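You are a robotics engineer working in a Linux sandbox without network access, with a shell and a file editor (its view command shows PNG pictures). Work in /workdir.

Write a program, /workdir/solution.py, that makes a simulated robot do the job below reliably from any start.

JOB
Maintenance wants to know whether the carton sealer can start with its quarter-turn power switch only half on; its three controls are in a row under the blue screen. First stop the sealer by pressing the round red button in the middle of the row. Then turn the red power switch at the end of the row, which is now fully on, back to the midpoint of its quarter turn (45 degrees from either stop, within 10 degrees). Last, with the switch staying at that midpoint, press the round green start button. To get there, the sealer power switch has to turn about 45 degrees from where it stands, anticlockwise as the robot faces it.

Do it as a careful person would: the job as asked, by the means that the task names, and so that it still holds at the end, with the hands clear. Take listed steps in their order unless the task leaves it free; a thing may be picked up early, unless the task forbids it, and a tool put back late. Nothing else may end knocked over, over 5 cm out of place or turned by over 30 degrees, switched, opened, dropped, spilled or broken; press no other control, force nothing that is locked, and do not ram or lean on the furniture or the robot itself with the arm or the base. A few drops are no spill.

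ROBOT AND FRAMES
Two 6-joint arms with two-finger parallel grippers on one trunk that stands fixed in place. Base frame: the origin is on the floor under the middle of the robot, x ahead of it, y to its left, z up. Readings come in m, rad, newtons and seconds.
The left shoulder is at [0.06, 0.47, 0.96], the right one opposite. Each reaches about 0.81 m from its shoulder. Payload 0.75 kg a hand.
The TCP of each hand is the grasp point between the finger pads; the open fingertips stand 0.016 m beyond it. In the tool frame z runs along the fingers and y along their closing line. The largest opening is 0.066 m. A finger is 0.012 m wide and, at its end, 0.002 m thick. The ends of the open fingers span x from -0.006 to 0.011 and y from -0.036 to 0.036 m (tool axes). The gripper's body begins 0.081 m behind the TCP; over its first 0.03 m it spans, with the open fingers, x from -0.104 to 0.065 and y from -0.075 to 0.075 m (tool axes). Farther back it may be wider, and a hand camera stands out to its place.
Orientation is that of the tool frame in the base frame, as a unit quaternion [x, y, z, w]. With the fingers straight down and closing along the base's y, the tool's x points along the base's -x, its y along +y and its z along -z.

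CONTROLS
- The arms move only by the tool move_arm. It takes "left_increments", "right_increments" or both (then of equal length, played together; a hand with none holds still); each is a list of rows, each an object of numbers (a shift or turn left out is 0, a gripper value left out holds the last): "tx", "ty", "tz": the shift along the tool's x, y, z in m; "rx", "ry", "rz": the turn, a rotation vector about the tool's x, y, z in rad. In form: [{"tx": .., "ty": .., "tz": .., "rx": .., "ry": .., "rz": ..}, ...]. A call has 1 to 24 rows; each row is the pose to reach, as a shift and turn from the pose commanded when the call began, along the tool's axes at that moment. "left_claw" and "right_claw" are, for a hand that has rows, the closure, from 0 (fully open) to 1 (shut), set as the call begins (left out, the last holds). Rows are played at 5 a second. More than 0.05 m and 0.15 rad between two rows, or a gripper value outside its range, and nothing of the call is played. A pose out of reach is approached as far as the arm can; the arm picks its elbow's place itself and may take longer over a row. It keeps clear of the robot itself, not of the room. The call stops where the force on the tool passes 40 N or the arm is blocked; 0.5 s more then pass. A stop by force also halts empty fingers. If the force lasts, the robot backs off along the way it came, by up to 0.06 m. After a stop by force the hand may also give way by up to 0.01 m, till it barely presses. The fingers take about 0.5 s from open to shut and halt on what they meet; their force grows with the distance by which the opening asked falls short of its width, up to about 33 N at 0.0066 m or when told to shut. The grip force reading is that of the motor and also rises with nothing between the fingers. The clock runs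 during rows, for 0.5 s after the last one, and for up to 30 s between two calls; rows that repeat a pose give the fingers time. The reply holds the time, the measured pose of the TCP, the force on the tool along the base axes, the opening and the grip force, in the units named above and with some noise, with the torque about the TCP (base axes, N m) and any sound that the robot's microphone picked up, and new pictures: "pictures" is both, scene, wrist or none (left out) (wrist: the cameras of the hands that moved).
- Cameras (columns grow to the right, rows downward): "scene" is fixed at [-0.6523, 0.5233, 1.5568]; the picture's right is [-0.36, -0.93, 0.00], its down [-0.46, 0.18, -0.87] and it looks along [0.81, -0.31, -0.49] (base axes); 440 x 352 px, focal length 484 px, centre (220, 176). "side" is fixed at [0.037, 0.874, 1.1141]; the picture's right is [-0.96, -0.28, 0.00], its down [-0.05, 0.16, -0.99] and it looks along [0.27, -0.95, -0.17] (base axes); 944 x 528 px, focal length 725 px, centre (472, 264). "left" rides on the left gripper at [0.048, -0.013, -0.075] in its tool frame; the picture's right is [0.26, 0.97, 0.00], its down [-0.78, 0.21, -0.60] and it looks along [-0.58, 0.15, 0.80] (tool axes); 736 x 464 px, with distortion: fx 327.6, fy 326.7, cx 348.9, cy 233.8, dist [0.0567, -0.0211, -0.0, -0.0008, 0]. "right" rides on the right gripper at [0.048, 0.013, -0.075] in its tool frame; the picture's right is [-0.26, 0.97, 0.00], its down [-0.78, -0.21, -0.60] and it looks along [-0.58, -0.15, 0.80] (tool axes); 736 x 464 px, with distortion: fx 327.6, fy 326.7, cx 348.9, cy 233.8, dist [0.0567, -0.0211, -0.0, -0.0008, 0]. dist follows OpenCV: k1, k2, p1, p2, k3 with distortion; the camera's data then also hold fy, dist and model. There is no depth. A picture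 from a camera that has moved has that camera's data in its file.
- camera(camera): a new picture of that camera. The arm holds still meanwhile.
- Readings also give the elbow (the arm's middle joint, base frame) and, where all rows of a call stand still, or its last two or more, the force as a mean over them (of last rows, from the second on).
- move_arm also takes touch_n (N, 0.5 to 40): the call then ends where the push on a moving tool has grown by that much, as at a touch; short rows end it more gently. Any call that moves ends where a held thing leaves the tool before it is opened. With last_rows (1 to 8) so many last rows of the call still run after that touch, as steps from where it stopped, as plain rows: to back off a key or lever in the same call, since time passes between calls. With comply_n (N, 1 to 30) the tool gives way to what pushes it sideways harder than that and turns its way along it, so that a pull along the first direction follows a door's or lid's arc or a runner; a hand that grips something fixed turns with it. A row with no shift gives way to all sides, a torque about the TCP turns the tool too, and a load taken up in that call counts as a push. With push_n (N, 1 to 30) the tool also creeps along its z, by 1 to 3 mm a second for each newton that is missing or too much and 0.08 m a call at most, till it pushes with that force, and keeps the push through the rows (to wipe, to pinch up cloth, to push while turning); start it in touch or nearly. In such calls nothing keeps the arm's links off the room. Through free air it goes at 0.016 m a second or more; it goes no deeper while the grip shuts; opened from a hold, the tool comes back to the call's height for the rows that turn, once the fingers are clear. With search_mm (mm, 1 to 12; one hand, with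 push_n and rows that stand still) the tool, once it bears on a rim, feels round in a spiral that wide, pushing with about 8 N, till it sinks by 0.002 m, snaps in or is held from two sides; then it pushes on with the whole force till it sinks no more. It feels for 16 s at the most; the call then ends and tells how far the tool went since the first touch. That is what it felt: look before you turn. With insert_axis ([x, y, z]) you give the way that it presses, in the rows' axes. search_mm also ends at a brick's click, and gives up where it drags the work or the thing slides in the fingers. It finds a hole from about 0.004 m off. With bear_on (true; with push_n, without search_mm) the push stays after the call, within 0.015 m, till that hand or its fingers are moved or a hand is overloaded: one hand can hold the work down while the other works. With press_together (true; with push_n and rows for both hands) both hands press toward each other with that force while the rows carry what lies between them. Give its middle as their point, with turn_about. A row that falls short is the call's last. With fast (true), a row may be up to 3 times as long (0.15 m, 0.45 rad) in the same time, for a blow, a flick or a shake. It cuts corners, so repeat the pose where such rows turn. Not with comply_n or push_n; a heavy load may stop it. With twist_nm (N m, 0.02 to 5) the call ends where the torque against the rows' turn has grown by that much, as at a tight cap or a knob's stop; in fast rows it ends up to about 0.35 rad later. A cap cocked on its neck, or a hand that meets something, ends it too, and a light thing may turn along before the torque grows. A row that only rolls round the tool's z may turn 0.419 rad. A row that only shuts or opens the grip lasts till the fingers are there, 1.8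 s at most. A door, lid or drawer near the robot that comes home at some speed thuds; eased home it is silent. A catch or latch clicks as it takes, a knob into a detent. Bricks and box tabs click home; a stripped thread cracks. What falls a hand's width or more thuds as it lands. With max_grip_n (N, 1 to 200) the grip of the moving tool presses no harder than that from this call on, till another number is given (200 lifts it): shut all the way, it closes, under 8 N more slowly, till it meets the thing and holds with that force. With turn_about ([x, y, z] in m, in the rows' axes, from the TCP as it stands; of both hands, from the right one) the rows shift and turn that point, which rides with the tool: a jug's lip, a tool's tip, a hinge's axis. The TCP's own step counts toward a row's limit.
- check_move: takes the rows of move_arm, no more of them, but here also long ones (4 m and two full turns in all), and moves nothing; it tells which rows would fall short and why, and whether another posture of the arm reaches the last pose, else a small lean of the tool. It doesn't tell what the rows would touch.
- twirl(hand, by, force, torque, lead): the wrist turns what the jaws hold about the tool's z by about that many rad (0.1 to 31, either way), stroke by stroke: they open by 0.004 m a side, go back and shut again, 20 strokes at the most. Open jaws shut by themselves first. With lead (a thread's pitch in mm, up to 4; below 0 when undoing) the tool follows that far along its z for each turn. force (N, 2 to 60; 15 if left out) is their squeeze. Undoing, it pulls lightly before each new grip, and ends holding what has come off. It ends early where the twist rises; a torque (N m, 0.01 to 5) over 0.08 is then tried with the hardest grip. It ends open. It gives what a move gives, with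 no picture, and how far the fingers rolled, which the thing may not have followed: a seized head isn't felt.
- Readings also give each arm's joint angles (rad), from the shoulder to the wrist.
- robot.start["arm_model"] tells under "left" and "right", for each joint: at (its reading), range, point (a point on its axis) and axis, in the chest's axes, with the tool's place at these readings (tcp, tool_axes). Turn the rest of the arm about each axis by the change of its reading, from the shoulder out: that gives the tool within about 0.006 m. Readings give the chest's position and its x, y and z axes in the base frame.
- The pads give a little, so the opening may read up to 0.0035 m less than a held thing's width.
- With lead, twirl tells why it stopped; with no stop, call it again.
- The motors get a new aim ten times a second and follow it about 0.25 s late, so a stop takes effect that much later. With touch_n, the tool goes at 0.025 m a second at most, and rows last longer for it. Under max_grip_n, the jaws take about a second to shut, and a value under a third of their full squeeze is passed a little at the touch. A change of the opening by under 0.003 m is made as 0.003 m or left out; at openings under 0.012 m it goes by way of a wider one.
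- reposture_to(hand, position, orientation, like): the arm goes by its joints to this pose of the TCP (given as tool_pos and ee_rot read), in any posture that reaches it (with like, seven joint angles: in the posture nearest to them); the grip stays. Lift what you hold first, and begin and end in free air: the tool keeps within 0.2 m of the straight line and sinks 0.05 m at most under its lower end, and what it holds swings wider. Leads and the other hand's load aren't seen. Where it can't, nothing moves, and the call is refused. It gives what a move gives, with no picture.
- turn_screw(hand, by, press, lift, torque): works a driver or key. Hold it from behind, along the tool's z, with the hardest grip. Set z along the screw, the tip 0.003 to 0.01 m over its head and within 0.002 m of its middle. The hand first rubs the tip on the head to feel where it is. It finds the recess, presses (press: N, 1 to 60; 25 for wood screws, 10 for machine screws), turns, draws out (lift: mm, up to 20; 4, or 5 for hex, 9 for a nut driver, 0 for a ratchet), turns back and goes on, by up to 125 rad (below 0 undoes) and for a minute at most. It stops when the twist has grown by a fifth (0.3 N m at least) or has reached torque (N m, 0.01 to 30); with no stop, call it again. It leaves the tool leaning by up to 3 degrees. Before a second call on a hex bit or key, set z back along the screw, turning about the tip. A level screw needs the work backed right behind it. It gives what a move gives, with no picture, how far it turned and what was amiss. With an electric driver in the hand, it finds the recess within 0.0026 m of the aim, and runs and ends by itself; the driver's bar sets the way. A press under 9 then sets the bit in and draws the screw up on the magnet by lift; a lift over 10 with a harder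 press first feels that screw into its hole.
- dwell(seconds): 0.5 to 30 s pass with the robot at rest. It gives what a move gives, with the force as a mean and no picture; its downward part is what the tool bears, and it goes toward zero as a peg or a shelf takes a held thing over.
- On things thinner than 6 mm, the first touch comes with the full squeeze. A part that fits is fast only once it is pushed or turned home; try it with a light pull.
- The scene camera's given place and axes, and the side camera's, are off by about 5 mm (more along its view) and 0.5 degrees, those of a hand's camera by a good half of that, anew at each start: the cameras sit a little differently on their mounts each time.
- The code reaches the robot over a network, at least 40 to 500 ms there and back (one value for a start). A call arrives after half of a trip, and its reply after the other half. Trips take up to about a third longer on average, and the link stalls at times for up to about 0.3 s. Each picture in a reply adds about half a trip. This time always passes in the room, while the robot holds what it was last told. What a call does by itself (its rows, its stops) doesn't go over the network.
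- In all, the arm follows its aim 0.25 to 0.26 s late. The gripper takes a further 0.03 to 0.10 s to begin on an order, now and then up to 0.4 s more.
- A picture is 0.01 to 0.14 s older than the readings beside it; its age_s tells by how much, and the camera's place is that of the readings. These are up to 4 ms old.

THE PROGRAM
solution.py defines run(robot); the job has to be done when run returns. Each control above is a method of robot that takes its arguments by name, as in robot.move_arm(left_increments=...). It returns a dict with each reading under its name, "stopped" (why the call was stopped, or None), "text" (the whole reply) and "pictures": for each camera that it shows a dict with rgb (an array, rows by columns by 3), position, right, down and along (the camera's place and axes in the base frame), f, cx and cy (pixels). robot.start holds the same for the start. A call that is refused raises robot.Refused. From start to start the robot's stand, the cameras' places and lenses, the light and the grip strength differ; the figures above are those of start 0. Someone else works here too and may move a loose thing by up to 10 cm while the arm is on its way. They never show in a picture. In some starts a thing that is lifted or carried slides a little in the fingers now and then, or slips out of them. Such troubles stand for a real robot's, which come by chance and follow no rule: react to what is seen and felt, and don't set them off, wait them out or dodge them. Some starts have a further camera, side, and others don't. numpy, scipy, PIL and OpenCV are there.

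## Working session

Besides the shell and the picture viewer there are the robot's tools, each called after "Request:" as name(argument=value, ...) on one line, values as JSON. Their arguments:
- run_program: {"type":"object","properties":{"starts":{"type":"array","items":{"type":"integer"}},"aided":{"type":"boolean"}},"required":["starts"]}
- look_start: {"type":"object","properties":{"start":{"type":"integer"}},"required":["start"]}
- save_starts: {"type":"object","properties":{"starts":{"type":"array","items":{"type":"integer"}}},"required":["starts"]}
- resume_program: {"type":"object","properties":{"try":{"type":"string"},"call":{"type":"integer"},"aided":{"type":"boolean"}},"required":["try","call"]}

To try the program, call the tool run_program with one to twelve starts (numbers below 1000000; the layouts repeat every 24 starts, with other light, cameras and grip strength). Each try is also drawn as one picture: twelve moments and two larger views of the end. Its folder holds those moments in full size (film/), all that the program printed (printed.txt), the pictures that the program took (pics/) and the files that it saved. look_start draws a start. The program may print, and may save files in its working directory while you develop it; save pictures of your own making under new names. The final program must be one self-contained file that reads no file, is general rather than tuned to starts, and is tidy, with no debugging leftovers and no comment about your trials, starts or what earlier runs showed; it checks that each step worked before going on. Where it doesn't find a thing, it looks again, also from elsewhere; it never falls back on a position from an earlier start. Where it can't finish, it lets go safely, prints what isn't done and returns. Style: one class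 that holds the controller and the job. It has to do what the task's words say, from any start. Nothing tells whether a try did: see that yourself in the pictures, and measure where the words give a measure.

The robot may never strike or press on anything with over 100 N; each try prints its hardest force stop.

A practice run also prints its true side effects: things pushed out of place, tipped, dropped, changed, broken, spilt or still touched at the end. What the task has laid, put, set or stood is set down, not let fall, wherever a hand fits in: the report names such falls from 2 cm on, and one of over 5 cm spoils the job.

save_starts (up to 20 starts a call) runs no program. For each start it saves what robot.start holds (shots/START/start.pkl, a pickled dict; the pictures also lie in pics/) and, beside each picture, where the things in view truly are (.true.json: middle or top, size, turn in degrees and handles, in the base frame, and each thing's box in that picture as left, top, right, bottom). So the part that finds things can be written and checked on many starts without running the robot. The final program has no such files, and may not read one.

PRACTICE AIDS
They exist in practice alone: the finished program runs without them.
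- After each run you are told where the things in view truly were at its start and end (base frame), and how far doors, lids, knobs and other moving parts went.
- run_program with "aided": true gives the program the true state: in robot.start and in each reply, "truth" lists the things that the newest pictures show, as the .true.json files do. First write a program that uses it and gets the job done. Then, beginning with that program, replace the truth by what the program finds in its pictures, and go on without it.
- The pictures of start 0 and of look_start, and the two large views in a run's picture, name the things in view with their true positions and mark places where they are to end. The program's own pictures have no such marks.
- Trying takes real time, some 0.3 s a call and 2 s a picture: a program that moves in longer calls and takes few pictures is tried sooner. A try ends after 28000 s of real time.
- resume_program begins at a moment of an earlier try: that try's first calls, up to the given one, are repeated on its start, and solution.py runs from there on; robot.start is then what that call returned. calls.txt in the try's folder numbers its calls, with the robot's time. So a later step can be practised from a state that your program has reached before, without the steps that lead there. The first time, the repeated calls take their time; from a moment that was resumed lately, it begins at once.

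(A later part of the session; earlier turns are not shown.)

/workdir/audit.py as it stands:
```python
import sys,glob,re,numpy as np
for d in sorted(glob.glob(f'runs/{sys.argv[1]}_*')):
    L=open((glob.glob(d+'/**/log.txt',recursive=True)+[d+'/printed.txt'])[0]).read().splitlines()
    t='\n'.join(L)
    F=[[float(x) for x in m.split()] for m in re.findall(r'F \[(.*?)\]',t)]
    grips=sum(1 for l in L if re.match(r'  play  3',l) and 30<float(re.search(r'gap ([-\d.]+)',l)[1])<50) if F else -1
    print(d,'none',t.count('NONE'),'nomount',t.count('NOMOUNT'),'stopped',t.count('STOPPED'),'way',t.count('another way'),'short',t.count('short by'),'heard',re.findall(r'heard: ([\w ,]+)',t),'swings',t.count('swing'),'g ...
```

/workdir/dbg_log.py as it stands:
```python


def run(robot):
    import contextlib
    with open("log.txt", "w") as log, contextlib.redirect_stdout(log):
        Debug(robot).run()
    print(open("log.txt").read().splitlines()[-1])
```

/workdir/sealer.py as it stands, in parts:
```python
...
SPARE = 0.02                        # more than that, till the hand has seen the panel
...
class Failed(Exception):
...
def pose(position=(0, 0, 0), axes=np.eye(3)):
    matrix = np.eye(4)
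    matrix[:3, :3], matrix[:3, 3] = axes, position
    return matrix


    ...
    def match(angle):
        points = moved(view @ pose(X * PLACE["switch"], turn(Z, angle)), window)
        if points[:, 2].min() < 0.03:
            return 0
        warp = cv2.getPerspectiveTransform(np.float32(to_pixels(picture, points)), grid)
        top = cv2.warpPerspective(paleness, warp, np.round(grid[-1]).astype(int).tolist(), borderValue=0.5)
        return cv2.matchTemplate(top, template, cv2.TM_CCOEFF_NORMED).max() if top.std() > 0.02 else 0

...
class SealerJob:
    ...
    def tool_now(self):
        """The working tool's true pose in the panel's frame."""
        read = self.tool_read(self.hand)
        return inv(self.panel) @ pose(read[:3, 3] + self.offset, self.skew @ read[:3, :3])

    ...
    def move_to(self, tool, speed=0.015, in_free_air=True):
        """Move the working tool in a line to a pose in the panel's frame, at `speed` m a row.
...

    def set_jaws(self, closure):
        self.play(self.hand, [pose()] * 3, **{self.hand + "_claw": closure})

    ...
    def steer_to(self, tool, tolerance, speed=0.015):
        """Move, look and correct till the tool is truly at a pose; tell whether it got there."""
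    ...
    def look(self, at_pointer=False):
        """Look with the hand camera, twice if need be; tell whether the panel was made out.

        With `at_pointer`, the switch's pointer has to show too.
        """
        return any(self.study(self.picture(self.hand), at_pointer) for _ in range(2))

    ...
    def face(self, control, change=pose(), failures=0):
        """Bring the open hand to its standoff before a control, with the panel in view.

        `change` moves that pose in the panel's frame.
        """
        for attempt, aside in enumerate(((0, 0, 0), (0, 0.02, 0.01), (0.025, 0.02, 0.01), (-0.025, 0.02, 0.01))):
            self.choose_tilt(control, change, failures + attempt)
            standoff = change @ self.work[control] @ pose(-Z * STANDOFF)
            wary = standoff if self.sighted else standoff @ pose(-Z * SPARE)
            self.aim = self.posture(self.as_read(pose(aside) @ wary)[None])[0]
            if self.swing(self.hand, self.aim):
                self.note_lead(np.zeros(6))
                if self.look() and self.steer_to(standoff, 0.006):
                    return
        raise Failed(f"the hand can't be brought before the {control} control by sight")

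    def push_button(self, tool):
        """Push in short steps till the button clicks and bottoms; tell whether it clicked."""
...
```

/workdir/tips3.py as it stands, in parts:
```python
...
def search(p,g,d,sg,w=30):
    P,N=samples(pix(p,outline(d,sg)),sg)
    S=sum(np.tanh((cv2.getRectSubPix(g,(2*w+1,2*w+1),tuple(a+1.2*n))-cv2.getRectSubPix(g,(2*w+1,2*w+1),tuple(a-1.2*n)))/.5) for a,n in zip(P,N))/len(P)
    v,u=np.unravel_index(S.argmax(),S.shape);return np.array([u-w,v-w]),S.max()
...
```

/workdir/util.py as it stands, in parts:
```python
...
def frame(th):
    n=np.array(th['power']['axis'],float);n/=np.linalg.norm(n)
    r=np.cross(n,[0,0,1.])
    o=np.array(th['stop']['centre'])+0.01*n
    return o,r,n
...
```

```bash
cd /workdir && cp sealer.py solution.py; cut -c1-190 runs/028_start404/log.txt
```

```text
swing right [ 81.5   3.3  61.6   0.2 112.6  58.1]
   reached True [-0.3  1.8  1.   0.2 -0.4 -0.1] t=5.3
panel [478.7 -39.8 890.7] [-70.6  70.8   0. ] left -1 [(20, 0), (20, 0), (20, 0)]
swing left [ 54.9  22.7 114.7  19.6 -28.5 -14. ]
   reached True [-0.3  0.2 -0.1  0.1  0.7 -0.1] t=13.4
   look  ok t=13.4 tip [-24.2  19.4  90.4] p23.8 y4.2 r-3.4 off [12.6 16.7 -2.3] skew [ 4.6 -0.1  2.6] ang 0.0 1.00 1.00 1.00 0.31 0.00 
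 move_to [ 0.  18.8 67.7] lead [ 0.3 -0.1  0.  -0.  -0.6  0.1] [ 0.3 -0.1  0.  -0.  -0.6  0.1]
  play  6 [ -6.2 -23.4  21. ] [ 3.8 -3.9 -2.2] -> tip [ 0.3 13.  71.8] p20.8 y0.1 r-0.1 F [-3.7  6.1 10.5] gap 66.1  
   look  ok t=16.4 tip [ 7.9 16.2 69.1] p19.9 y-1.9 r1.1 off [9.5 9.9 0.8] skew [3.2 0.1 1. ] ang 0.1 1.00 1.00 1.00 0.34 1.00 
 move_to [ 0.5 18.8 67.7] lead [ 0.1 -0.2 -0.8 -0.4 -0.5  0.1] [ 0.1 -0.2  0.  -0.  -0.5  0.3]
  play  4 [-3.2  7.3  0.2] [0. 0. 0.] -> tip [ 3.8 17.9 67.1] p19.6 y-2.2 r0.9 F [0.2 1.6 9.5] gap 66.1  
   look  ok t=18.8 tip [ 3.5 18.1 66.9] p19.6 y-2.1 r0.9 off [9.7 9.9 1. ] skew [3.2 0.2 1. ] ang 0.1 1.00 1.00 1.00 0.37 1.00 
 move_to [ 0.6  0.1 32. ] lead [-0.2 -0.5 -0.8 -0.5 -0.5  0.1] [ 0.1 -0.2  0.  -0.   0.1  0.5]
  play  6 [10.   6.2 39.5] [-0.   0.2  0.1] -> tip [ 0.3 -0.9 31.4] p19.5 y-2.1 r1.0 F [-0.6  3.9 14.8] gap 66.1  
   lookN ok t=21.6 tip [ 0.2 -0.8 31. ] p19.5 y-2.4 r1.0 off [10.2  9.7  1. ] skew [3.2 0.1 0.7] ang 0.1 0.58 1.00 0.81 0.27 0.00 
  play  3 [0. 0. 0.] [0. 0. 0.] -> tip [ 0.5 -0.7 30.5] p19.3 y-2.6 r1.0 F [0.2 4.8 8.1] gap 0.0  
 move_to [ 0.7  0.2 19.9] lead [-0.2 -0.5 -0.7 -0.3 -0.5  0.1] [ 0.1 -0.4  0.  -0.   0.2  0.2]
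  play  6 [-4.1  0.6 10.2] [ 0.  -0.1 -0. ] -> tip [-0.4  0.4 20.8] p19.3 y-2.6 r1.0 F [-1.3  4.6 15.3] gap 0.0  
  play  2 [-0.4  0.1  1.4] [ 0. -0.  0.] -> tip [-0.3 -0.3 19.4] p19.3 y-2.6 r1.0 F [-1.   4.3 14.6] gap 0.0  
  play  2 [-0.4  0.1  1.4] [ 0. -0.  0.] -> tip [-0.1 -0.5 17.8] p19.3 y-2.6 r1.0 F [-1.1  4.4 15. ] gap 0.0  
  play  2 [-0.4  0.1  1.4] [ 0. -0.  0.] -> tip [-0.1 -0.5 16.5] p19.4 y-2.6 r1.0 F [-1.5  4.5 17. ] gap 0.0  
  play  2 [-0.4  0.1  1.4] [ 0. -0.  0.] -> tip [-0.  -0.5 14.6] p19.4 y-2.5 r1.1 F [-1.6  3.7 18.6] gap 0.0  ['heard: click']
  play  2 [-0.4  0.1  1.4] [ 0. -0.  0.] -> tip [-0.2 -0.4 13.5] p19.4 y-2.5 r1.1 F [-2.8  4.6 19.8] gap 0.0  
  play  2 [-0.4  0.1  1.4] [ 0. -0.  0.] -> tip [-0.1 -0.7 12.6] p19.6 y-2.5 r1.0 F [-2.9  6.3 28.7] gap 0.0  
 move_to [-0.3  1.  17.3] lead [-0.2 -0.5 -0.7 -0.3 -0.5  0.1] [ 0.1 -0.4  0.  -0.   0.2  0.2]
  play  5 [ 2.   0.6 -8.3] [-0.1  0.1  0. ] -> tip [-0.8 -6.9 17.3] p20.0 y-2.5 r0.8 F [ 2.8 -0.3 -7.6] gap 0.0  
 move_to [-0.6  3.3 23.9] lead [-0.2 -0.5 -0.7 -0.3 -0.5  0.1] [ 0.1 -0.4  0.  -0.   0.2  0.2]
  play  6 [-0.2 -2.7 -7.1] [0.2 0.  0. ] -> tip [ -1.7 -18.2  25.7] p21.4 y-2.3 r0.8 F [  1.8  -9.4 -15.2] gap 0.0  
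 move_to [-0.9  6.  31.4] lead [-0.2 -2.6 -0.7 -0.3 -0.4  0. ] [ 0.2 -0.4  0.2  0.   0.2  0.2]
  play  8 [-20.6  -2.2 -13.3] [ 0.2 -1.8 -0.2] -> tip [-0.7  4.6 31.4] p19.9 y-2.5 r1.0 F [  1.5  -8.6 -14.8] gap 0.0  
 move_to [-2.4 17.8 64.4] lead [-0.2 -2.7 -0.7 -0.3 -0.7  0. ] [ 0.2 -0.4  0.3  0.   0.2  0.2]
  play  6 [ -2.8  -0.8 -35.5] [ 0.1 -0.3 -0. ] -> tip [-1.6 19.3 64.9] p19.4 y-2.5 r1.1 F [  0.8  -7.9 -15.1] gap 0.0  
  play  3 [0. 0. 0.] [0. 0. 0.] -> tip [-0.  20.4 65.1] p19.2 y-3.0 r1.0 F [  2.4  -6.7 -13. ] gap 66.1  
The stop button clicked.
swing left [ 69.8  32.6 100.9  44.7 -32.5 -30.1]
   reached True [-0.2  0.3  0.9 -0.2  0.4  0.3] t=49.6
   look  ok t=49.6 tip [108.3   4.4  65.4] p21.4 y-0.4 r0.3 off [ 8.   6.7 -0. ] skew [2.9 0.4 0.4] ang -0.1 1.00 0.87 1.00 0.56 1.00 
 move_to [107.1  15.4  62.4] lead [-0.2 -2.5 -0.8 -0.3 -0.5 -0.4] [ 0.2 -0.3  0.1  0.1  0.2  0.2]
  play  4 [-32.8   2.1  -6. ] [ 0.3 -1.5 -0.9] -> tip [106.6  15.6  62.7] p21.4 y-0.2 r0.2 F [  1.5 -10.1   1.5] gap 66.1  
   look  ok t=52.0 tip [107.   15.7  62.4] p21.3 y-0.3 r0.3 off [7.9 6.2 0.1] skew [2.8 0.5 0.4] ang 0.1 0.89 1.00 1.00 0.60 1.00 
   look  ok t=52.0 tip [107.   15.7  62.5] p21.3 y-0.4 r0.3 off [7.9 6.2 0.2] skew [2.8 0.5 0.3] ang -0.1 0.89 1.00 1.00 0.60 1.00 
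 move_to [107.1   6.9  38.9] lead [-0.2 -2.5 -0.9 -0.3 -0.5 -0.2] [ 0.2 -0.3  0.1  0.   0.4  0.2]
  play  7 [24.1  2.5 30.5] [-0.3  2.   0.8] -> tip [106.9   7.5  38.1] p21.1 y-0.6 r0.2 F [-5.5  3.5 14.3] gap 66.1  
   lookN ok t=56.0 tip [106.9   8.1  38.5] p21.3 y-0.7 r0.2 off [7.7 6.5 0.8] skew [3.  0.6 0.2] ang 0.0 0.31 1.00 1.00 0.47 1.00 
 move_to [107.2   1.   23. ] lead [-0.1 -2.5 -0.9 -0.3 -0.5 -0.7] [ 0.2 -0.4  0.1  0.8  0.4  0.2]
  play  6 [ 1.7  0.1 16.9] [ 0. -0.  0.] -> tip [107.1   1.1  24.1] p21.3 y-0.7 r0.2 F [-4.7  4.  14.9] gap 66.1  
   lookN ok t=58.8 tip [107.2   1.2  24.1] p21.5 y-0.7 r0.3 off [7.7 6.4 0.9] skew [3.  0.8 0.2] ang -0.2 0.00 0.92 1.00 0.37 1.00 
 move_to [107.2  -3.4  10.8] lead [-0.1 -2.5 -1.2 -0.3 -0.5 -0.9] [ 0.2 -0.2  0.1  0.9  0.5  0.2]
  play  6 [ 0.1  0.3 13.9] [ 0. -0.  0.] -> tip [108.7  -2.9  10. ] p21.6 y-0.7 r0.4 F [-4.8  3.9 15.8] gap 66.1  
   lookN ok t=61.4 tip [108.9  -2.5   9.8] p21.4 y-0.9 r0.4 off [7.7 6.2 1.2] skew [ 2.8  0.7 -0. ] ang -0.2 0.00 0.92 1.00 0.32 1.00 
  play  3 [0. 0. 0.] [0. 0. 0.] -> tip [107.2  -2.9   9.3] p21.6 y-0.8 r0.7 F [-3.5  6.1 13.3] gap 39.9  
   lookN ok t=63.9 tip [107.6  -2.9  10. ] p21.8 y-0.7 r0.7 off [6.9 6.4 1.3] skew [2.9 0.9 0.1] ang 0.3 0.00 0.91 1.00 0.27 1.00 
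 move_to [108.3  -2.6  10. ] lead [-0.2 -2.5 -0.8 -0.3 -0.5 -0.2] [ 0.2 -0.3  0.1  0.1  0.3  0.2]
  play  7 [-17.2   3.   -7. ] [  6.2  -1.2 -15.4] -> tip [110.4  -2.8  10.7] p20.9 y-7.1 r16.4 F [  7.9  -9.  -18.8] gap 39.9  
   lookN ok t=67.0 tip [108.   -2.7  10. ] p20.7 y-6.8 r15.9 off [9.1 7.5 1.3] skew [3.1 0.3 0.2] ang 15.6 0.00 0.35 1.00 0.14 1.00 
 move_to [108.7  -2.3  10. ] lead [-0.2 -2.5 -0.8 -0.3 -0.5 -0.2] [ 0.2 -0.3  0.1  0.1  0.3  0.2]
  play  7 [21.5  8.   4.6] [  5.1   1.2 -14.2] -> tip [111.4  -2.9  11.3] p18.2 y-12.8 r32.4 F [ 4.6  4.5 -6.9] gap 39.9  
   lookN ok t=70.0 tip [109.3  -2.1  10.1] p17.8 y-12.0 r32.0 off [11.2  8.1  2.1] skew [ 3.  -0.2  0.8] ang 31.6 0.00 0.33 1.00 0.09 1.00 
 move_to [109.7  -1.5  10.1] lead [-0.2 -2.5 -0.8 -0.3 -0.5 -0.2] [ 0.2 -0.3  0.1  0.1  0.3  0.2]
  play  7 [ 2.4 -0.9 -0.7] [  5.    0.3 -12.8] -> tip [111.3  -2.1  11. ] p14.8 y-15.9 r45.4 F [ 3.6  5.7 -4.5] gap 39.9  
   lookN ok t=73.4 tip [109.6  -1.4   9.8] p14.4 y-15.3 r45.2 off [13.1  8.4  2.7] skew [ 2.8 -0.7  1.3] ang 44.9 0.00 0.09 1.00 0.05 1.00 
  play  3 [0. 0. 0.] [0. 0. 0.] -> tip [107.9  -2.    9.7] p14.3 y-15.2 r45.0 F [ 2.   4.9 -2.4] gap 65.7  
 move_to [106.7  -0.7  14.3] lead [-0.2 -2.5 -0.8 -0.3 -0.5 -0.2] [ 0.2 -0.3  0.1  0.1  0.3  0.2]
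  play  5 [-15.4 -18.   -8.6] [ 1.5 -1.4  0.1] -> tip [104.8  -5.3  14. ] p14.7 y-15.4 r45.0 F [  5.5  -8.7 -16.8] gap 65.7  
 move_to [104.9   1.   20.9] lead [-0.2 -2.5 -0.8 -0.3 -0.5 -0.2] [ 0.2 -0.3  0.1  0.1  0.3  0.2]
  play  5 [ 2.8 -2.9 -6.9] [0.1 0.1 0.1] -> tip [104.6  -2.8  20.8] p14.8 y-15.3 r45.0 F [  4.9  -8.8 -16.6] gap 65.7  
 move_to [102.8   3.   28.4] lead [-0.2 -2.8 -0.8 -0.3 -0.8 -0.5] [ 0.2 -0.3  0.3  0.4  0.3  0.2]
  play  5 [-2.2 -3.2 -8.8] [ 0.3 -0.4  0.1] -> tip [102.5   3.5  28.4] p14.2 y-15.2 r45.1 F [  3.9  -9.1 -17. ] gap 65.7  
 move_to [94.  11.6 61.1] lead [-0.2 -2.8 -0.8 -0.3 -0.7 -0.7] [ 0.3 -0.3  0.2  0.4  0.3  0.2]
  play  6 [  0.   -1.7 -34.8] [-0.1  0.1  0.1] -> tip [94.2 13.6 61.5] p13.8 y-14.9 r44.8 F [  3.2  -9.  -14.7] gap 65.7  
   look  ok t=83.4 tip [93.6 13.4 61.9] p14.0 y-14.6 r44.6 off [13.1  9.   2.5] skew [ 3.  -0.8  1.5] ang 44.9 0.00 0.82 1.00 0.53 1.00 
The switch stands 45.0 degrees back from fully on.
swing left [ 40.3  26.1 112.5 -13.4 -30.8  12.1]
   reached True [0.3 2.4 0.9 0.2 0.4 0. ] t=89.3
   look  ok t=89.3 tip [-100.3  -14.    80. ] p24.1 y-0.7 r0.9 off [10.1 12.   1.7] skew [ 3.1 -0.2  1.1] ang 44.9 1.00 0.73 0.00 0.51 0.00 
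 move_to [-103.    18.8   67.7] lead [-0.2 -2.6 -0.9 -0.4 -0.4 -0.3] [ 0.3 -0.3  0.   0.1  0.3  0.2]
  play  6 [-36.1   1.1  -1.7] [-0.6 -4.3  0.8] -> tip [-105.1   21.9   65.9] p19.7 y0.1 r-0.2 F [-0.  -8.1 -0.6] gap 65.7  
   look  ok t=92.0 tip [-104.8   21.2   65.7] p19.3 y0.3 r-0.2 off [10.  11.7  1. ] skew [ 2.7 -0.5  1.4] ang 44.9 1.00 1.00 0.00 0.35 0.00 
 move_to [-103.1    0.2   31.9] lead [-0.2 -2.5 -0.5 -0.4 -0.6 -0.3] [ 0.3 -0.3  0.   0.4  0.3  0.2]
  play  6 [37.3 -2.  42.7] [ 0.1  3.1 -0.2] -> tip [-101.5   -2.4   32.8] p20.0 y0.6 r-0.2 F [-0.3  4.1 14.6] gap 65.7  
   lookN ok t=94.7 tip [-101.4   -2.    33.6] p20.8 y0.4 r-0.0 off [ 9.5 12.1  1.5] skew [3.2 0.2 1.2] ang 44.9 1.00 0.80 0.00 0.27 0.00 
  play  3 [0. 0. 0.] [0. 0. 0.] -> tip [-99.2  -2.6  33.1] p20.8 y-0.2 r-0.2 F [ 2.   4.1 12.9] gap 0.0  
 move_to [-102.9   -0.2   20.1] lead [-0.2 -2.5 -0.5 -0.5 -0.6  0.2] [-0.  -0.3  0.  -0.5 -0.4  0.2]
  play  6 [-5.9  4.1 12. ] [0.4 0.  0.3] -> tip [-102.4   -0.4   20.7] p20.7 y-0.4 r-0.1 F [ 3.1  4.  15.8] gap 0.0  
  play  2 [-0.5  0.1  1.4] [-0.  0.  0.] -> tip [-103.     0.1   18.7] p20.7 y-0.4 r-0.1 F [ 1.9  3.5 14.4] gap 0.0  
  play  2 [-0.5  0.1  1.4] [-0. -0.  0.] -> tip [-103.2   -0.    18.1] p20.7 y-0.4 r-0.1 F [ 2.8  4.1 16. ] gap 0.0  
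  play  2 [-0.5  0.1  1.4] [-0. -0.  0.] -> tip [-103.6   -0.1   16.8] p20.6 y-0.3 r-0.3 F [ 1.6  4.9 17.9] gap 0.0  
  play  2 [-0.5  0.1  1.4] [-0. -0.  0.] -> tip [-103.6   -0.    15.5] p20.7 y-0.2 r-0.2 F [ 0.9  5.7 19.4] gap 0.0  ['heard: click']
  play  2 [-0.5  0.1  1.4] [-0. -0.  0.] -> tip [-103.4   -0.1   14.3] p20.7 y-0.2 r-0.2 F [ 2.1  5.  19.5] gap 0.0  
  play  2 [-0.5  0.1  1.4] [-0. -0.  0.] -> tip [-103.6   -0.3   13.4] p21.0 y-0.3 r-0.3 F [ 2.6  7.1 32.8] gap 0.0  
 move_to [-103.7    1.5   18.1] lead [-0.2 -2.5 -0.5 -0.5 -0.6  0.2] [-0.  -0.3  0.  -0.5 -0.4  0.2]
  play  5 [-19.9  -1.7 -13.8] [ 0.2 -1.8  0.3] -> tip [-103.2    0.2   18. ] p21.1 y-0.3 r-0.4 F [ -1.7  -7.2 -14.6] gap 0.0  
 move_to [-103.7    4.    24.7] lead [-0.2 -2.5 -0.5 -0.5 -0.6  0.2] [-0.  -0.3  0.  -0.5 -0.4  0.2]
  play  5 [-0.4  1.  -7.1] [-0.1 -0.  -0. ] -> tip [-104.4    3.1   24.7] p21.0 y-0.3 r-0.3 F [  0.2  -8.3 -16.8] gap 0.0  
 move_to [-103.7    6.9   32.1] lead [-0.1 -2.7 -0.5 -0.5 -0.5  0.1] [-0.  -0.3  0.  -0.1 -0.4  0.2]
  play  5 [-1.2 -1.  -8.2] [-0.1 -0.  -0.1] -> tip [-103.9    7.4   32.1] p21.0 y-0.3 r-0.3 F [ -1.8  -6.9 -17.7] gap 0.0  
 move_to [-103.9   19.4   64.8] lead [-0.1 -2.6 -0.5 -0.5 -0.6 -0.1] [-0.  -0.3  0.   0.2 -0.4  0.2]
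  play  6 [ -1.2  -0.8 -34.8] [-0.1 -0.  -0.1] -> tip [-103.7   21.5   63.8] p20.8 y-0.4 r-0.3 F [ -0.7  -6.7 -15.6] gap 0.0  
  play  3 [0. 0. 0.] [0. 0. 0.] -> tip [-104.5   22.8   63.6] p20.4 y-0.1 r-0.4 F [ -1.4  -6.3 -12.5] gap 65.7  
The start button clicked.
swing left [ 69.7  32.9 100.4  43.8 -32.1 -29.7]
   reached True [-0.2  0.3  0.7  0.1  0.6 -0.1] t=122.9
   look  ok t=122.9 tip [110.3   4.7  63. ] p21.5 y-0.9 r0.1 off [7.9 6.4 0.4] skew [3.  0.5 0.4] ang 45.0 0.88 1.00 1.00 0.55 1.00 
 move_to [107.2  15.4  62.5] lead [-0.1 -2.5 -0.7 -0.5 -0.7 -0.4] [ 0.1 -0.3  0.3  0.6 -0.4  0.2]
  play  4 [-31.9   4.6  -8.5] [-0.2 -1.7 -1. ] -> tip [107.3  17.6  61.8] p21.3 y-0.5 r0.3 F [ 2.6 -8.8 -4. ] gap 65.7  
   look  ok t=125.3 tip [107.2  17.3  62.1] p21.2 y-0.7 r0.3 off [7.8 6.7 0.1] skew [2.9 0.5 0.2] ang 44.9 0.82 1.00 1.00 0.59 1.00 
 move_to [107.   29.4  99.8] lead [-0.2 -2.4 -0.7 -0.5 -0.7  0.1] [ 0.1 -0.3  0.3 -0.3 -0.2  0.2]
  play  6 [  5.2  -2.  -42.2] [-0.6 -1.   0.3] -> tip [106.4  29.1 100. ] p20.1 y0.1 r-0.4 F [  5.6  -7.6 -15.3] gap 65.7  
   look  ok t=128.0 tip [106.1  28.4 100. ] p19.9 y0.4 r-0.5 off [ 7.9  6.9 -0.8] skew [2.9 0.4 0.5] ang 44.8 1.00 1.00 1.00 0.61 1.00 
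The switch stands 45.0 degrees back from fully on.
Done: sealer stopped, power switch half on, START pressed.
```

```bash
cd /workdir && cat > t_droop.py <<'EOF'
import glob,re,sys,numpy as np
np.set_printoptions(precision=1,suppress=True,linewidth=200)
for d in sorted(sum((glob.glob(f'runs/{a}_*') for a in sys.argv[1:]),[])):
    f=(glob.glob(d+'/log.txt')+[d+'/printed.txt'])[0]
    L=open(f).read().splitlines();phase=0;worst={}
    for a,b in zip(L,L[1:]):
        if 'clicked' in a or 'stands' in a: phase+=1
        m=re.match(r' move_to \[(.*?)\]',a);n=re.search(r'-> tip \[(.*?)\]',b)
        if m and n:
            want,got=np.array(m[1].split(),float),np.array(n[1].split(),float)
            key=(phase,'near' if want[2]<45 else 'far')
            worst[key]=max(worst.get(key,0),np.linalg.norm(want-got))
    if worst: print(d,' '.join('%d%s %.0f'%(k[0],k[1],v) for k,v in sorted(worst.items())))
EOF
python3 t_droop.py 016 018 028
```

```text
runs/016_start13 0far 2 0near 5 1far 4 1near 2 2far 1 2near 2 3far 1
runs/016_start14 0far 3 0near 10 1far 4 1near 3 2far 6 2near 4 3far 4
runs/016_start16 0far 7 0near 24 1far 2 1near 2 2far 4 2near 3 3far 4
runs/016_start17 0far 4 0near 3 1far 3 1near 3 2far 1 2near 2 3far 2
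runs/016_start20 0far 7 0near 21 1far 4 1near 5 2far 3 2near 3 3far 2
runs/016_start21 0far 6 0near 23 1far 3 1near 3 2far 4 2near 5 3far 3
runs/016_start28 0far 1 0near 6 1far 2 1near 2 2far 1 2near 2 3far 2
runs/016_start39 0far 1 0near 4 1far 2 1near 3 2far 6 2near 31 3far 3
runs/016_start55 0far 4 0near 4 1far 3 1near 3 2far 2 2near 2 3far 2
runs/016_start62 0far 7 0near 8 1far 5 1near 3 2far 2 2near 4 3far 3
runs/016_start7 0far 3 0near 4 1far 2 1near 1 2far 2 2near 3 3far 2
runs/016_start9 0far 7 0near 8 1far 2 1near 2 2far 3 2near 3 3far 2
runs/018_start34 0far 2 0near 7 1far 2 1near 3 2far 3 2near 3 3far 2
runs/018_start37 0far 2 0near 4 1far 1 1near 2 2far 1 2near 1 3far 2
runs/018_start41 0far 2 0near 6 1far 2 1near 2 2far 2 2near 2 3far 2
runs/018_start46 0far 6 0near 10 1far 1 1near 5 2far 4 2near 4 3far 9
runs/018_start49 0far 2 0near 4 1far 4 1near 3 2far 1 2near 2 3far 3
runs/018_start52 0far 2 0near 4 1far 1 1near 2 2far 3 2near 2 3far 1
runs/018_start58 0far 2 0near 6 1far 3 1near 3 2far 3 2near 2 3far 5
runs/018_start61 0far 4 0near 7 1far 2 1near 3 2far 3 2near 4 3far 3
runs/018_start63 0far 2 0near 5 1far 2 1near 3 2far 2 2near 3 3far 2
runs/018_start65 0far 2 0near 5 1far 4 1near 3 2far 1 2near 2 3far 3
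runs/018_start69 0far 7 0near 23 1far 2 1near 4 2far 3 2near 4 3far 2
runs/018_start76 0far 3 0near 4 1far 3 1near 2 2far 4 2near 3 3far 2
runs/028_start404 0far 7 0near 22 1far 2 1near 5 2far 4 2near 3 3far 2
```

```bash
cd /workdir && python3 - <<'EOF'
s=open('sealer.py').read()
def rep(a,b):
    global s
    assert s.count(a)==1,(a,s.count(a))
    s=s.replace(a,b)
rep('''    def set_jaws(self, closure):
''','''    def feel_slack(self):
        """Back off along the fingers and return, in free air, so that the lead is known both ways."""
        tool = self.tool_now()
        for back in (SPARE / 2, SPARE, 0):
            self.move_to(tool @ pose(-back * Z))

    def set_jaws(self, closure):
''')
rep('''        `change` moves that pose in the panel's frame.
        """
''','''        `change` moves that pose in the panel's frame.
        """
        first_time = not self.sighted
''')
rep('''                if self.look() and self.steer_to(standoff, 0.006):
                    return
''','''                if self.look() and self.steer_to(standoff, 0.006):
                    if first_time:
                        self.feel_slack()
                    return
''')
open('sealer.py','w').write(s)
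EOF
cp sealer.py sealer_v9.py; cat sealer.py dbg_tail.py dbg_log.py > solution.py; python3 -c "import solution"
```

```text
(no output)
```

Request:
run_program(starts=[404,23,35,64,79,39,4,18,38,24])

```text
start 404: the program ran to its end; ended at 129 s after 89 calls; force stops 0; side effects: none; picture: runs/029_start404/film.png
truly, at the start (base frame, m): sealer stop button middle [0.477, -0.031, 0.885], slid to -0.0 (shut 0.0, open 0.004); sealer power switch middle [0.398, -0.104, 0.885], turned to 90.0 degrees (shut 0.0, open 90.0); sealer start button middle [0.549, 0.042, 0.885], slid to -0.0 (shut 0.0, open 0.004)
truly, at the end (base frame, m): sealer stop button middle [0.477, -0.031, 0.885], slid to -0.0 (shut 0.0, open 0.004); sealer power switch middle [0.398, -0.104, 0.885], turned to 45.3 degrees (shut 0.0, open 90.0); sealer start button middle [0.549, 0.042, 0.885], slid to -0.0 (shut 0.0, open 0.004)
truly, parts that move: sealer stop button slides from 0 (shut) to 4 (open) mm: -0 at the start, -0 to 4 on the way, -0 at the end; sealer power switch turns from 0 (shut) to 90 (open) degrees: 90 at the start, 45.3 to 90 on the way, 45.3 at the end; sealer start button slides from 0 (shut) to 4 (open) mm: -0 at the start, -0 to 4 on the way, -0 at the end
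Done: sealer stopped, power switch half on, START pressed.

start 23: the program ran to its end; ended at 102 s after 90 calls; force stops 0; side effects: none; picture: runs/029_start23/film.png
truly, at the start (base frame, m): sealer stop button middle [0.477, -0.031, 0.885], slid to -0.0 (shut 0.0, open 0.004); sealer power switch middle [0.398, -0.104, 0.885], turned to 90.0 degrees (shut 0.0, open 90.0); sealer start button middle [0.549, 0.042, 0.885], slid to -0.0 (shut 0.0, open 0.004)
truly, at the end (base frame, m): sealer stop button middle [0.477, -0.031, 0.885], slid to -0.0 (shut 0.0, open 0.004); sealer power switch middle [0.398, -0.104, 0.885], turned to 44.0 degrees (shut 0.0, open 90.0); sealer start button middle [0.549, 0.042, 0.885], slid to -0.0 (shut 0.0, open 0.004)
truly, parts that move: sealer stop button slides from 0 (shut) to 4 (open) mm: -0 at the start, -0 to 4 on the way, -0 at the end; sealer power switch turns from 0 (shut) to 90 (open) degrees: 90 at the start, 44 to 90 on the way, 44 at the end; sealer start button slides from 0 (shut) to 4 (open) mm: -0 at the start, -0 to 4 on the way, -0 at the end
Done: sealer stopped, power switch half on, START pressed.

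start 35: the program ran to its end; ended at 129 s after 90 calls; force stops 0; side effects: none; picture: runs/029_start35/film.png
truly, at the start (base frame, m): sealer stop button middle [0.477, -0.031, 0.885], slid to -0.0 (shut 0.0, open 0.004); sealer power switch middle [0.398, -0.104, 0.885], turned to 90.0 degrees (shut 0.0, open 90.0); sealer start button middle [0.549, 0.042, 0.885], slid to -0.0 (shut 0.0, open 0.004)
truly, at the end (base frame, m): sealer stop button middle [0.477, -0.031, 0.885], slid to -0.0 (shut 0.0, open 0.004); sealer power switch middle [0.398, -0.104, 0.885], turned to 43.7 degrees (shut 0.0, open 90.0); sealer start button middle [0.549, 0.042, 0.885], slid to -0.0 (shut 0.0, open 0.004)
truly, parts that move: sealer stop button slides from 0 (shut) to 4 (open) mm: -0 at the start, -0 to 4 on the way, -0 at the end; sealer power switch turns from 0 (shut) to 90 (open) degrees: 90 at the start, 43.7 to 90 on the way, 43.7 at the end; sealer start button slides from 0 (shut) to 4 (open) mm: -0 at the start, -0 to 4 on the way, -0 at the end
Done: sealer stopped, power switch half on, START pressed.

start 64: the program ran to its end; ended at 123 s after 92 calls; force stops 0; side effects: none; picture: runs/029_start64/film.png
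truly, at the start (base frame, m): sealer stop button middle [0.477, -0.031, 0.885], slid to -0.0 (shut 0.0, open 0.004); sealer power switch middle [0.398, -0.104, 0.885], turned to 90.0 degrees (shut 0.0, open 90.0); sealer start button middle [0.549, 0.042, 0.885], slid to -0.0 (shut 0.0, open 0.004)
truly, at the end (base frame, m): sealer stop button middle [0.477, -0.031, 0.885], slid to -0.0 (shut 0.0, open 0.004); sealer power switch middle [0.398, -0.104, 0.885], turned to 44.3 degrees (shut 0.0, open 90.0); sealer start button middle [0.549, 0.042, 0.885], slid to -0.0 (shut 0.0, open 0.004)
truly, parts that move: sealer stop button slides from 0 (shut) to 4 (open) mm: -0 at the start, -0 to 4 on the way, -0 at the end; sealer power switch turns from 0 (shut) to 90 (open) degrees: 90 at the start, 44.3 to 90 on the way, 44.3 at the end; sealer start button slides from 0 (shut) to 4 (open) mm: -0 at the start, -0 to 4 on the way, -0 at the end
Done: sealer stopped, power switch half on, START pressed.

start 79: the program ran to its end; ended at 116 s after 91 calls; force stops 0; side effects: none; picture: runs/029_start79/film.png
truly, at the start (base frame, m): sealer stop button middle [0.309, 0.315, 0.885], slid to -0.0 (shut 0.0, open 0.004); sealer power switch middle [0.305, 0.208, 0.885], turned to 90.0 degrees (shut 0.0, open 90.0); sealer start button middle [0.309, 0.418, 0.885], slid to -0.0 (shut 0.0, open 0.004)
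truly, at the end (base frame, m): sealer stop button middle [0.309, 0.315, 0.885], slid to -0.0 (shut 0.0, open 0.004); sealer power switch middle [0.305, 0.208, 0.885], turned to 44.5 degrees (shut 0.0, open 90.0); sealer start button middle [0.309, 0.418, 0.885], slid to -0.0 (shut 0.0, open 0.004)
truly, parts that move: sealer stop button slides from 0 (shut) to 4 (open) mm: -0 at the start, -0 to 4 on the way, -0 at the end; sealer power switch turns from 0 (shut) to 90 (open) degrees: 90 at the start, 44.5 to 90 on the way, 44.5 at the end; sealer start button slides from 0 (shut) to 4 (open) mm: -0 at the start, -0 to 4 on the way, -0 at the end
Done: sealer stopped, power switch half on, START pressed.

start 39: the program ran to its end; ended at 111 s after 95 calls; force stops 0; side effects: none; picture: runs/029_start39/film.png
truly, at the start (base frame, m): sealer stop button middle [0.309, 0.315, 0.885], slid to -0.0 (shut 0.0, open 0.004); sealer power switch middle [0.305, 0.208, 0.885], turned to 90.0 degrees (shut 0.0, open 90.0); sealer start button middle [0.309, 0.418, 0.885], slid to -0.0 (shut 0.0, open 0.004)
truly, at the end (base frame, m): sealer stop button middle [0.309, 0.315, 0.885], slid to -0.0 (shut 0.0, open 0.004); sealer power switch middle [0.305, 0.208, 0.885], turned to 44.4 degrees (shut 0.0, open 90.0); sealer start button middle [0.309, 0.418, 0.885], slid to -0.0 (shut 0.0, open 0.004)
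truly, parts that move: sealer stop button slides from 0 (shut) to 4 (open) mm: -0 at the start, -0 to 4 on the way, -0 at the end; sealer power switch turns from 0 (shut) to 90 (open) degrees: 90 at the start, 44.4 to 90 on the way, 44.4 at the end; sealer start button slides from 0 (shut) to 4 (open) mm: -0 at the start, -0 to 4 on the way, -0 at the end
Done: sealer stopped, power switch half on, START pressed.

start 4: the program ran to its end; ended at 133 s after 96 calls; force stops 0; side effects: none; picture: runs/029_start4/film.png
truly, at the start (base frame, m): sealer stop button middle [0.309, 0.315, 0.885], slid to -0.0 (shut 0.0, open 0.004); sealer power switch middle [0.305, 0.208, 0.885], turned to 90.0 degrees (shut 0.0, open 90.0); sealer start button middle [0.309, 0.418, 0.885], slid to -0.0 (shut 0.0, open 0.004)
truly, at the end (base frame, m): sealer stop button middle [0.309, 0.315, 0.885], slid to -0.0 (shut 0.0, open 0.004); sealer power switch middle [0.305, 0.208, 0.885], turned to 45.7 degrees (shut 0.0, open 90.0); sealer start button middle [0.309, 0.418, 0.885], slid to -0.0 (shut 0.0, open 0.004)
truly, parts that move: sealer stop button slides from 0 (shut) to 4 (open) mm: -0 at the start, -0 to 4 on the way, -0 at the end; sealer power switch turns from 0 (shut) to 90 (open) degrees: 90 at the start, 45.7 to 90 on the way, 45.7 at the end; sealer start button slides from 0 (shut) to 4 (open) mm: -0 at the start, -0 to 4 on the way, -0 at the end
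Done: sealer stopped, power switch half on, START pressed.

start 18: the program ran to its end; ended at 118 s after 100 calls; force stops 0; side effects: none; picture: runs/029_start18/film.png
truly, at the start (base frame, m): sealer stop button middle [0.409, 0.065, 0.885], slid to -0.0 (shut 0.0, open 0.004); sealer power switch middle [0.405, -0.042, 0.885], turned to 90.0 degrees (shut 0.0, open 90.0); sealer start button middle [0.409, 0.168, 0.885], slid to -0.0 (shut 0.0, open 0.004)
truly, at the end (base frame, m): sealer stop button middle [0.409, 0.065, 0.885], slid to -0.0 (shut 0.0, open 0.004); sealer power switch middle [0.405, -0.042, 0.885], turned to 45.5 degrees (shut 0.0, open 90.0); sealer start button middle [0.409, 0.168, 0.885], slid to -0.0 (shut 0.0, open 0.004)
truly, parts that move: sealer stop button slides from 0 (shut) to 4 (open) mm: -0 at the start, -0 to 4 on the way, -0 at the end; sealer power switch turns from 0 (shut) to 90 (open) degrees: 90 at the start, 45.5 to 90 on the way, 45.5 at the end; sealer start button slides from 0 (shut) to 4 (open) mm: -0 at the start, -0 to 4 on the way, -0 at the end
Done: sealer stopped, power switch half on, START pressed.

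start 38: the program ran to its end; ended at 126 s after 105 calls; force stops 0; side effects: none; picture: runs/029_start38/film.png
truly, at the start (base frame, m): sealer stop button middle [0.409, 0.065, 0.885], slid to -0.0 (shut 0.0, open 0.004); sealer power switch middle [0.405, -0.042, 0.885], turned to 90.0 degrees (shut 0.0, open 90.0); sealer start button middle [0.409, 0.168, 0.885], slid to -0.0 (shut 0.0, open 0.004)
truly, at the end (base frame, m): sealer stop button middle [0.409, 0.065, 0.885], slid to -0.0 (shut 0.0, open 0.004); sealer power switch middle [0.405, -0.042, 0.885], turned to 44.8 degrees (shut 0.0, open 90.0); sealer start button middle [0.409, 0.168, 0.885], slid to -0.0 (shut 0.0, open 0.004)
truly, parts that move: sealer stop button slides from 0 (shut) to 4 (open) mm: -0 at the start, -0 to 4 on the way, -0 at the end; sealer power switch turns from 0 (shut) to 90 (open) degrees: 90 at the start, 44.8 to 90 on the way, 44.8 at the end; sealer start button slides from 0 (shut) to 4 (open) mm: -0 at the start, -0 to 4 on the way, -0 at the end
Done: sealer stopped, power switch half on, START pressed.

start 24: the program ran to its end; ended at 112 s after 93 calls; force stops 0; side effects: none; picture: runs/029_start24/film.png
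truly, at the start (base frame, m): sealer stop button middle [0.359, 0.265, 0.885], slid to -0.0 (shut 0.0, open 0.004); sealer power switch middle [0.355, 0.158, 0.885], turned to 90.0 degrees (shut 0.0, open 90.0); sealer start button middle [0.359, 0.368, 0.885], slid to -0.0 (shut 0.0, open 0.004)
truly, at the end (base frame, m): sealer stop button middle [0.359, 0.265, 0.885], slid to -0.0 (shut 0.0, open 0.004); sealer power switch middle [0.355, 0.158, 0.885], turned to 43.3 degrees (shut 0.0, open 90.0); sealer start button middle [0.359, 0.368, 0.885], slid to -0.0 (shut 0.0, open 0.004)
truly, parts that move: sealer stop button slides from 0 (shut) to 4 (open) mm: -0 at the start, -0 to 4 on the way, -0 at the end; sealer power switch turns from 0 (shut) to 90 (open) degrees: 90 at the start, 43.3 to 90 on the way, 43.3 at the end; sealer start button slides from 0 (shut) to 4 (open) mm: -0 at the start, -0 to 4 on the way, -0 at the end
Done: sealer stopped, power switch half on, START pressed.
```

```bash
cd /workdir && cp sealer.py solution.py; python3 t_droop.py 029; python3 audit.py 029 | cut -c1-220; sed -n 1,45p runs/029_start404/log.txt | cut -c1-170
```

```text
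runs/029_start18 0far 10 0near 3 1far 4 1near 3 2far 5 2near 2 3far 6
runs/029_start23 0far 16 0near 4 1far 2 1near 5 2far 2 2near 3 3far 8
runs/029_start24 0far 5 0near 2 1far 2 1near 4 2far 3 2near 2 3far 3
runs/029_start35 0far 17 0near 3 1far 4 1near 4 2far 2 2near 4 3far 5
runs/029_start38 0far 8 0near 2 1far 8 1near 4 2far 4 2near 5 3far 7
runs/029_start39 0far 4 0near 3 1far 2 1near 2 2far 2 2near 1 3far 3
runs/029_start4 0far 4 0near 3 1far 2 1near 3 2far 3 2near 3 3far 1
runs/029_start404 0far 16 0near 2 1far 3 1near 3 2far 5 2near 4 3far 2
runs/029_start64 0far 17 0near 2 1far 3 1near 4 2far 3 2near 3 3far 2
runs/029_start79 0far 4 0near 3 1far 2 1near 3 2far 2 2near 2 3far 2
runs/029_start18 none 0 nomount 0 stopped 0 way 0 short 0 heard ['click', 'click'] swings 5 grips 1 looks 21 Fmax 27.0 ['44.4', '44.1'] Done: sealer stopped, power sw
runs/029_start23 none 0 nomount 0 stopped 0 way 0 short 0 heard ['click', 'click'] swings 5 grips 1 looks 21 Fmax 35.0 ['45.6', '45.7'] Done: sealer stopped, power sw
runs/029_start24 none 0 nomount 0 stopped 0 way 0 short 0 heard ['click', 'click'] swings 5 grips 1 looks 20 Fmax 28.0 ['46.8', '46.7'] Done: sealer stopped, power sw
runs/029_start35 none 0 nomount 0 stopped 0 way 0 short 0 heard ['click', 'click'] swings 4 grips 1 looks 21 Fmax 35.0 ['46.2', '46.1'] Done: sealer stopped, power sw
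runs/029_start38 none 0 nomount 0 stopped 0 way 0 short 0 heard ['click', 'click'] swings 5 grips 1 looks 23 Fmax 31.0 ['44.9', '45.1'] Done: sealer stopped, power sw
runs/029_start39 none 0 nomount 0 stopped 0 way 0 short 0 heard ['click', 'click'] swings 5 grips 1 looks 22 Fmax 24.0 ['45.4', '45.6'] Done: sealer stopped, power sw
runs/029_start4 none 0 nomount 0 stopped 0 way 0 short 0 heard ['click', 'click'] swings 5 grips 1 looks 21 Fmax 22.0 ['44.4', '44.4'] Done: sealer stopped, power sw
runs/029_start404 none 0 nomount 0 stopped 0 way 0 short 0 heard ['click', 'click'] swings 5 grips 1 looks 21 Fmax 27.0 ['44.8', '44.8'] Done: sealer stopped, power sw
runs/029_start64 none 0 nomount 0 stopped 0 way 0 short 0 heard ['click', 'click'] swings 5 grips 1 looks 21 Fmax 33.0 ['45.6', '45.6'] Done: sealer stopped, power sw
runs/029_start79 none 0 nomount 0 stopped 0 way 0 short 0 heard ['click', 'click'] swings 5 grips 1 looks 20 Fmax 31.0 ['45.5', '45.8'] Done: sealer stopped, power sw
swing right [ 81.5   3.3  61.6   0.2 112.6  58.1]
   reached True [-0.3  2.   0.7  0.2  0.  -0.2] t=5.0
panel [478.7 -39.8 890.7] [-70.6  70.8   0. ] left -1 [(20, 0), (20, 0), (20, 0)]
swing left [ 54.9  22.7 114.7  19.6 -28.5 -14. ]
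   reached True [-0.1  0.2 -0.1  0.9  0.3 -0.6] t=13.1
   look  ok t=13.1 tip [-23.6  19.3  89.2] p23.3 y4.2 r-3.3 off [13.1 15.6 -1.9] skew [ 4.3 -0.2  2.5] ang 0.0 1.00 1.00 1.00 0.31 0.00 
 move_to [ 0.  18.8 67.7] lead [ 0.1 -0.3  0.  -0.8 -0.2  0.5] [ 0.1 -0.3  0.  -0.8 -0.2  0.5]
  play  6 [ -6.  -22.6  19.9] [ 3.9 -3.4 -2.1] -> tip [-0.1 13.4 72.3] p21.2 y-0.1 r-0.3 F [-3.5  5.7 11. ] gap 66.1  
   look  ok t=16.1 tip [ 7.4 16.7 70.1] p20.5 y-2.1 r0.8 off [9.6 9.3 1.2] skew [3.1 0.1 0.9] ang 0.1 1.00 1.00 1.00 0.33 1.00 
 move_to [ 0.6 18.7 67.8] lead [ 0.1 -0.3 -0.8 -0.5 -0.8  0.5] [ 0.1 -0.1  0.  -0.5 -0.2  0.6]
  play  4 [-3.   6.7  0.7] [ 0.1  0.4 -0. ] -> tip [ 4.6 18.8 67.5] p20.3 y-2.5 r1.1 F [-0.3  2.8 12. ] gap 66.1  
   look  ok t=18.5 tip [ 4.6 19.1 67.4] p20.4 y-2.4 r1.1 off [9.6 9.2 1.4] skew [3.2 0.2 1. ] ang 0.1 1.00 1.00 1.00 0.36 1.00 
 move_to [ 4.2 22.5 76.8] lead [-0.3 -0.5 -0.7 -0.5 -0.8  0.3] [ 0.1 -0.1  0.  -0.5  0.1  0.3]
  play  4 [  2.1  -3.5 -12. ] [ 0.3 -0.2  0.2] -> tip [ 4.6  6.3 78.8] p21.6 y-2.4 r0.8 F [  1.9  -6.6 -12.9] gap 66.1  
 move_to [ 3.8 26.  86.2] lead [-0.3 -2.2 -0.7 -0.5 -0.1  0.1] [ 0.1 -0.1 -0.2 -0.1  0.1  0.3]
  play  5 [-15.4  -0.6 -13.5] [ 0.  -1.  -0.4] -> tip [ 3.9 24.5 85.5] p20.4 y-2.7 r1.1 F [  3.4  -7.6 -14.3] gap 66.1  
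 move_to [ 4.6 19.1 67.4] lead [-0.3 -2.4 -0.7 -0.5 -0.1 -0.5] [ 0.2 -0.1 -0.1  0.8  0.1  0.3]
  play  5 [18.1  6.6 26.1] [-0.9  1.7 -0.1] -> tip [ 2.9 16.9 68.7] p20.6 y-1.9 r1.0 F [-2.1  3.5 13.7] gap 66.1  
 move_to [ 0.5 -0.1 32.1] lead [-0.3 -2.4 -1.  -0.5 -0.1  0.1] [ 0.2 -0.1 -0.1 -0.   0.4  0.3]
  play  6 [ 4.9  4.4 39.6] [ 0.2 -0.   0.3] -> tip [ 0.2 -0.9 31.8] p20.6 y-1.8 r0.8 F [-0.6  3.6 14.5] gap 66.1  
   lookN ok t=26.5 tip [ 0.4 -1.2 31.9] p20.7 y-2.0 r1.0 off [9.5 9.2 1.2] skew [3.1 0.3 0.8] ang 0.1 0.73 1.00 0.77 0.29 0.00 
  play  3 [0. 0. 0.] [0. 0. 0.] -> tip [-0.2 -1.8 31.1] p20.7 y-2.1 r0.8 F [0.4 3.2 8. ] gap 0.0  
 move_to [ 0.5 -0.2 20.1] lead [-0.3 -2.4 -0.8 -0.9 -0.1  0.1] [ 0.2 -0.2 -0.1 -0.   0.3  0.8]
  play  6 [-4.5  1.9 10.7] [-0.3  0.1  0.1] -> tip [-0.8 -1.  19.4] p20.7 y-2.3 r0.9 F [-1.8  3.7 15.5] gap 0.0  
  play  2 [-0.5  0.1  1.4] [ 0. -0. -0.] -> tip [-1.7 -1.5 17.6] p20.7 y-2.1 r0.9 F [-0.1  4.1 14.8] gap 0.0  
  play  2 [-0.5  0.1  1.4] [ 0. -0. -0.] -> tip [-1.8 -1.4 16.5] p20.8 y-2.1 r1.0 F [-1.8  4.9 16.5] gap 0.0  
  play  2 [-0.5  0.1  1.4] [ 0. -0. -0.] -> tip [-1.7 -1.4 15. ] p20.8 y-2.2 r1.1 F [-1.7  4.8 18.7] gap 0.0  
  play  2 [-0.5  0.1  1.4] [ 0. -0. -0.] -> tip [-2.1 -1.4 13.8] p20.7 y-2.0 r1.0 F [-1.3  4.9 19. ] gap 0.0  ['heard: click']
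  play  2 [-0.5  0.1  1.4] [ 0. -0. -0.] -> tip [-2.  -1.6 12.8] p20.8 y-2.1 r1.0 F [-2.7  7.4 26. ] gap 0.0  
 move_to [-2.2  0.2 17.4] lead [-0.3 -2.4 -0.8 -0.9 -0.1  0.1] [ 0.2 -0.2 -0.1 -0.   0.3  0.8]
  play  5 [-17.4  -1.8 -12.2] [ 0.4 -1.7 -0.2] -> tip [-2.  -1.1 17.1] p21.3 y-2.2 r0.9 F [  1.8  -6.6 -13.7] gap 0.0  
 move_to [-2.4  2.7 24. ] lead [-0.3 -2.4 -0.8 -0.9 -0.1  0.1] [ 0.2 -0.2 -0.1 -0.   0.3  0.8]
  play  5 [-0.1 -2.5 -7.1] [0.2 0.  0.1] -> tip [-1.9  0.6 24.5] p21.4 y-1.9 r0.8 F [  0.8  -7.4 -16.9] gap 0.0  
 move_to [-2.7  5.5 31.5] lead [-0.3 -2.5 -0.8 -0.9 -0.7  0.1] [ 0.1 -0.2  0.  -0.9  0.3  0.9]
  play  5 [-2.4  0.1 -8.3] [ 0.2 -0.6 -0. ] -> tip [-0.6  5.6 30.7] p20.7 y-2.6 r1.3 F [  2.8  -9.  -16.3] gap 0.0  
 move_to [-3.9 18.  64.1] lead [-0.3 -2.6 -0.8  0.  -0.7 -0.1] [ 0.1 -0.2  0.2  0.   0.3 -0.1]
  play  6 [ -1.6   0.5 -35.8] [-0.4  0.1  0.1] -> tip [-5.6 19.1 64.8] p20.7 y-2.2 r0.8 F [  1.2  -7.  -15.3] gap 0.0  
  play  3 [0. 0. 0.] [0. 0. 0.] -> tip [-5.6 19.3 65.6] p20.4 y-2.2 r0.9 F [  0.2  -6.9 -12. ] gap 66.1  
The stop button clicked.
swing left [ 69.7  32.6 101.   44.3 -32.6 -29.9]
   reached True [-0.4  0.3  1.  -0.7  0.8  0.7] t=52.4
   look  ok t=52.4 tip [107.4   3.2  64.8] p21.5 y-0.6 r0.2 off [8.2 5.8 0.3] skew [2.8 0.4 0.4] ang -0.1 1.00 0.86 1.00 0.55 1.00 
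 move_to [107.2  15.4  62.4] lead [-0.3 -2.4 -0.9  0.  -0.8 -0.7] [ 0.4 -0.2 -0.   0.8  0.3 -0.1]
  play  4 [-30.8   4.   -5.6] [ 0.1 -0.9 -1.2] -> tip [104.6  13.8  62. ] p21.9 y-0.1 r0.3 F [ 1.  -9.8  1. ] gap 66.1  
   look  ok t=54.9 tip [104.9  14.   62.1] p21.9 y-0.3 r0.4 off [8.  5.7 0.6] skew [2.7 0.5 0.3] ang -0.0 0.90 1.00 1.00 0.57 1.00 
```

```bash
cd /workdir && cmp sealer.py solution.py && md5sum solution.py && awk 'length>120' solution.py; tail -5 solution.py; grep -c "^class" solution.py
```

```text
35ff6fa474177a6ee52f442ee933424a  solution.py
        print("Done: sealer stopped, power switch half on, START pressed.")


def run(robot):
    SealerJob(robot).run()
2
```

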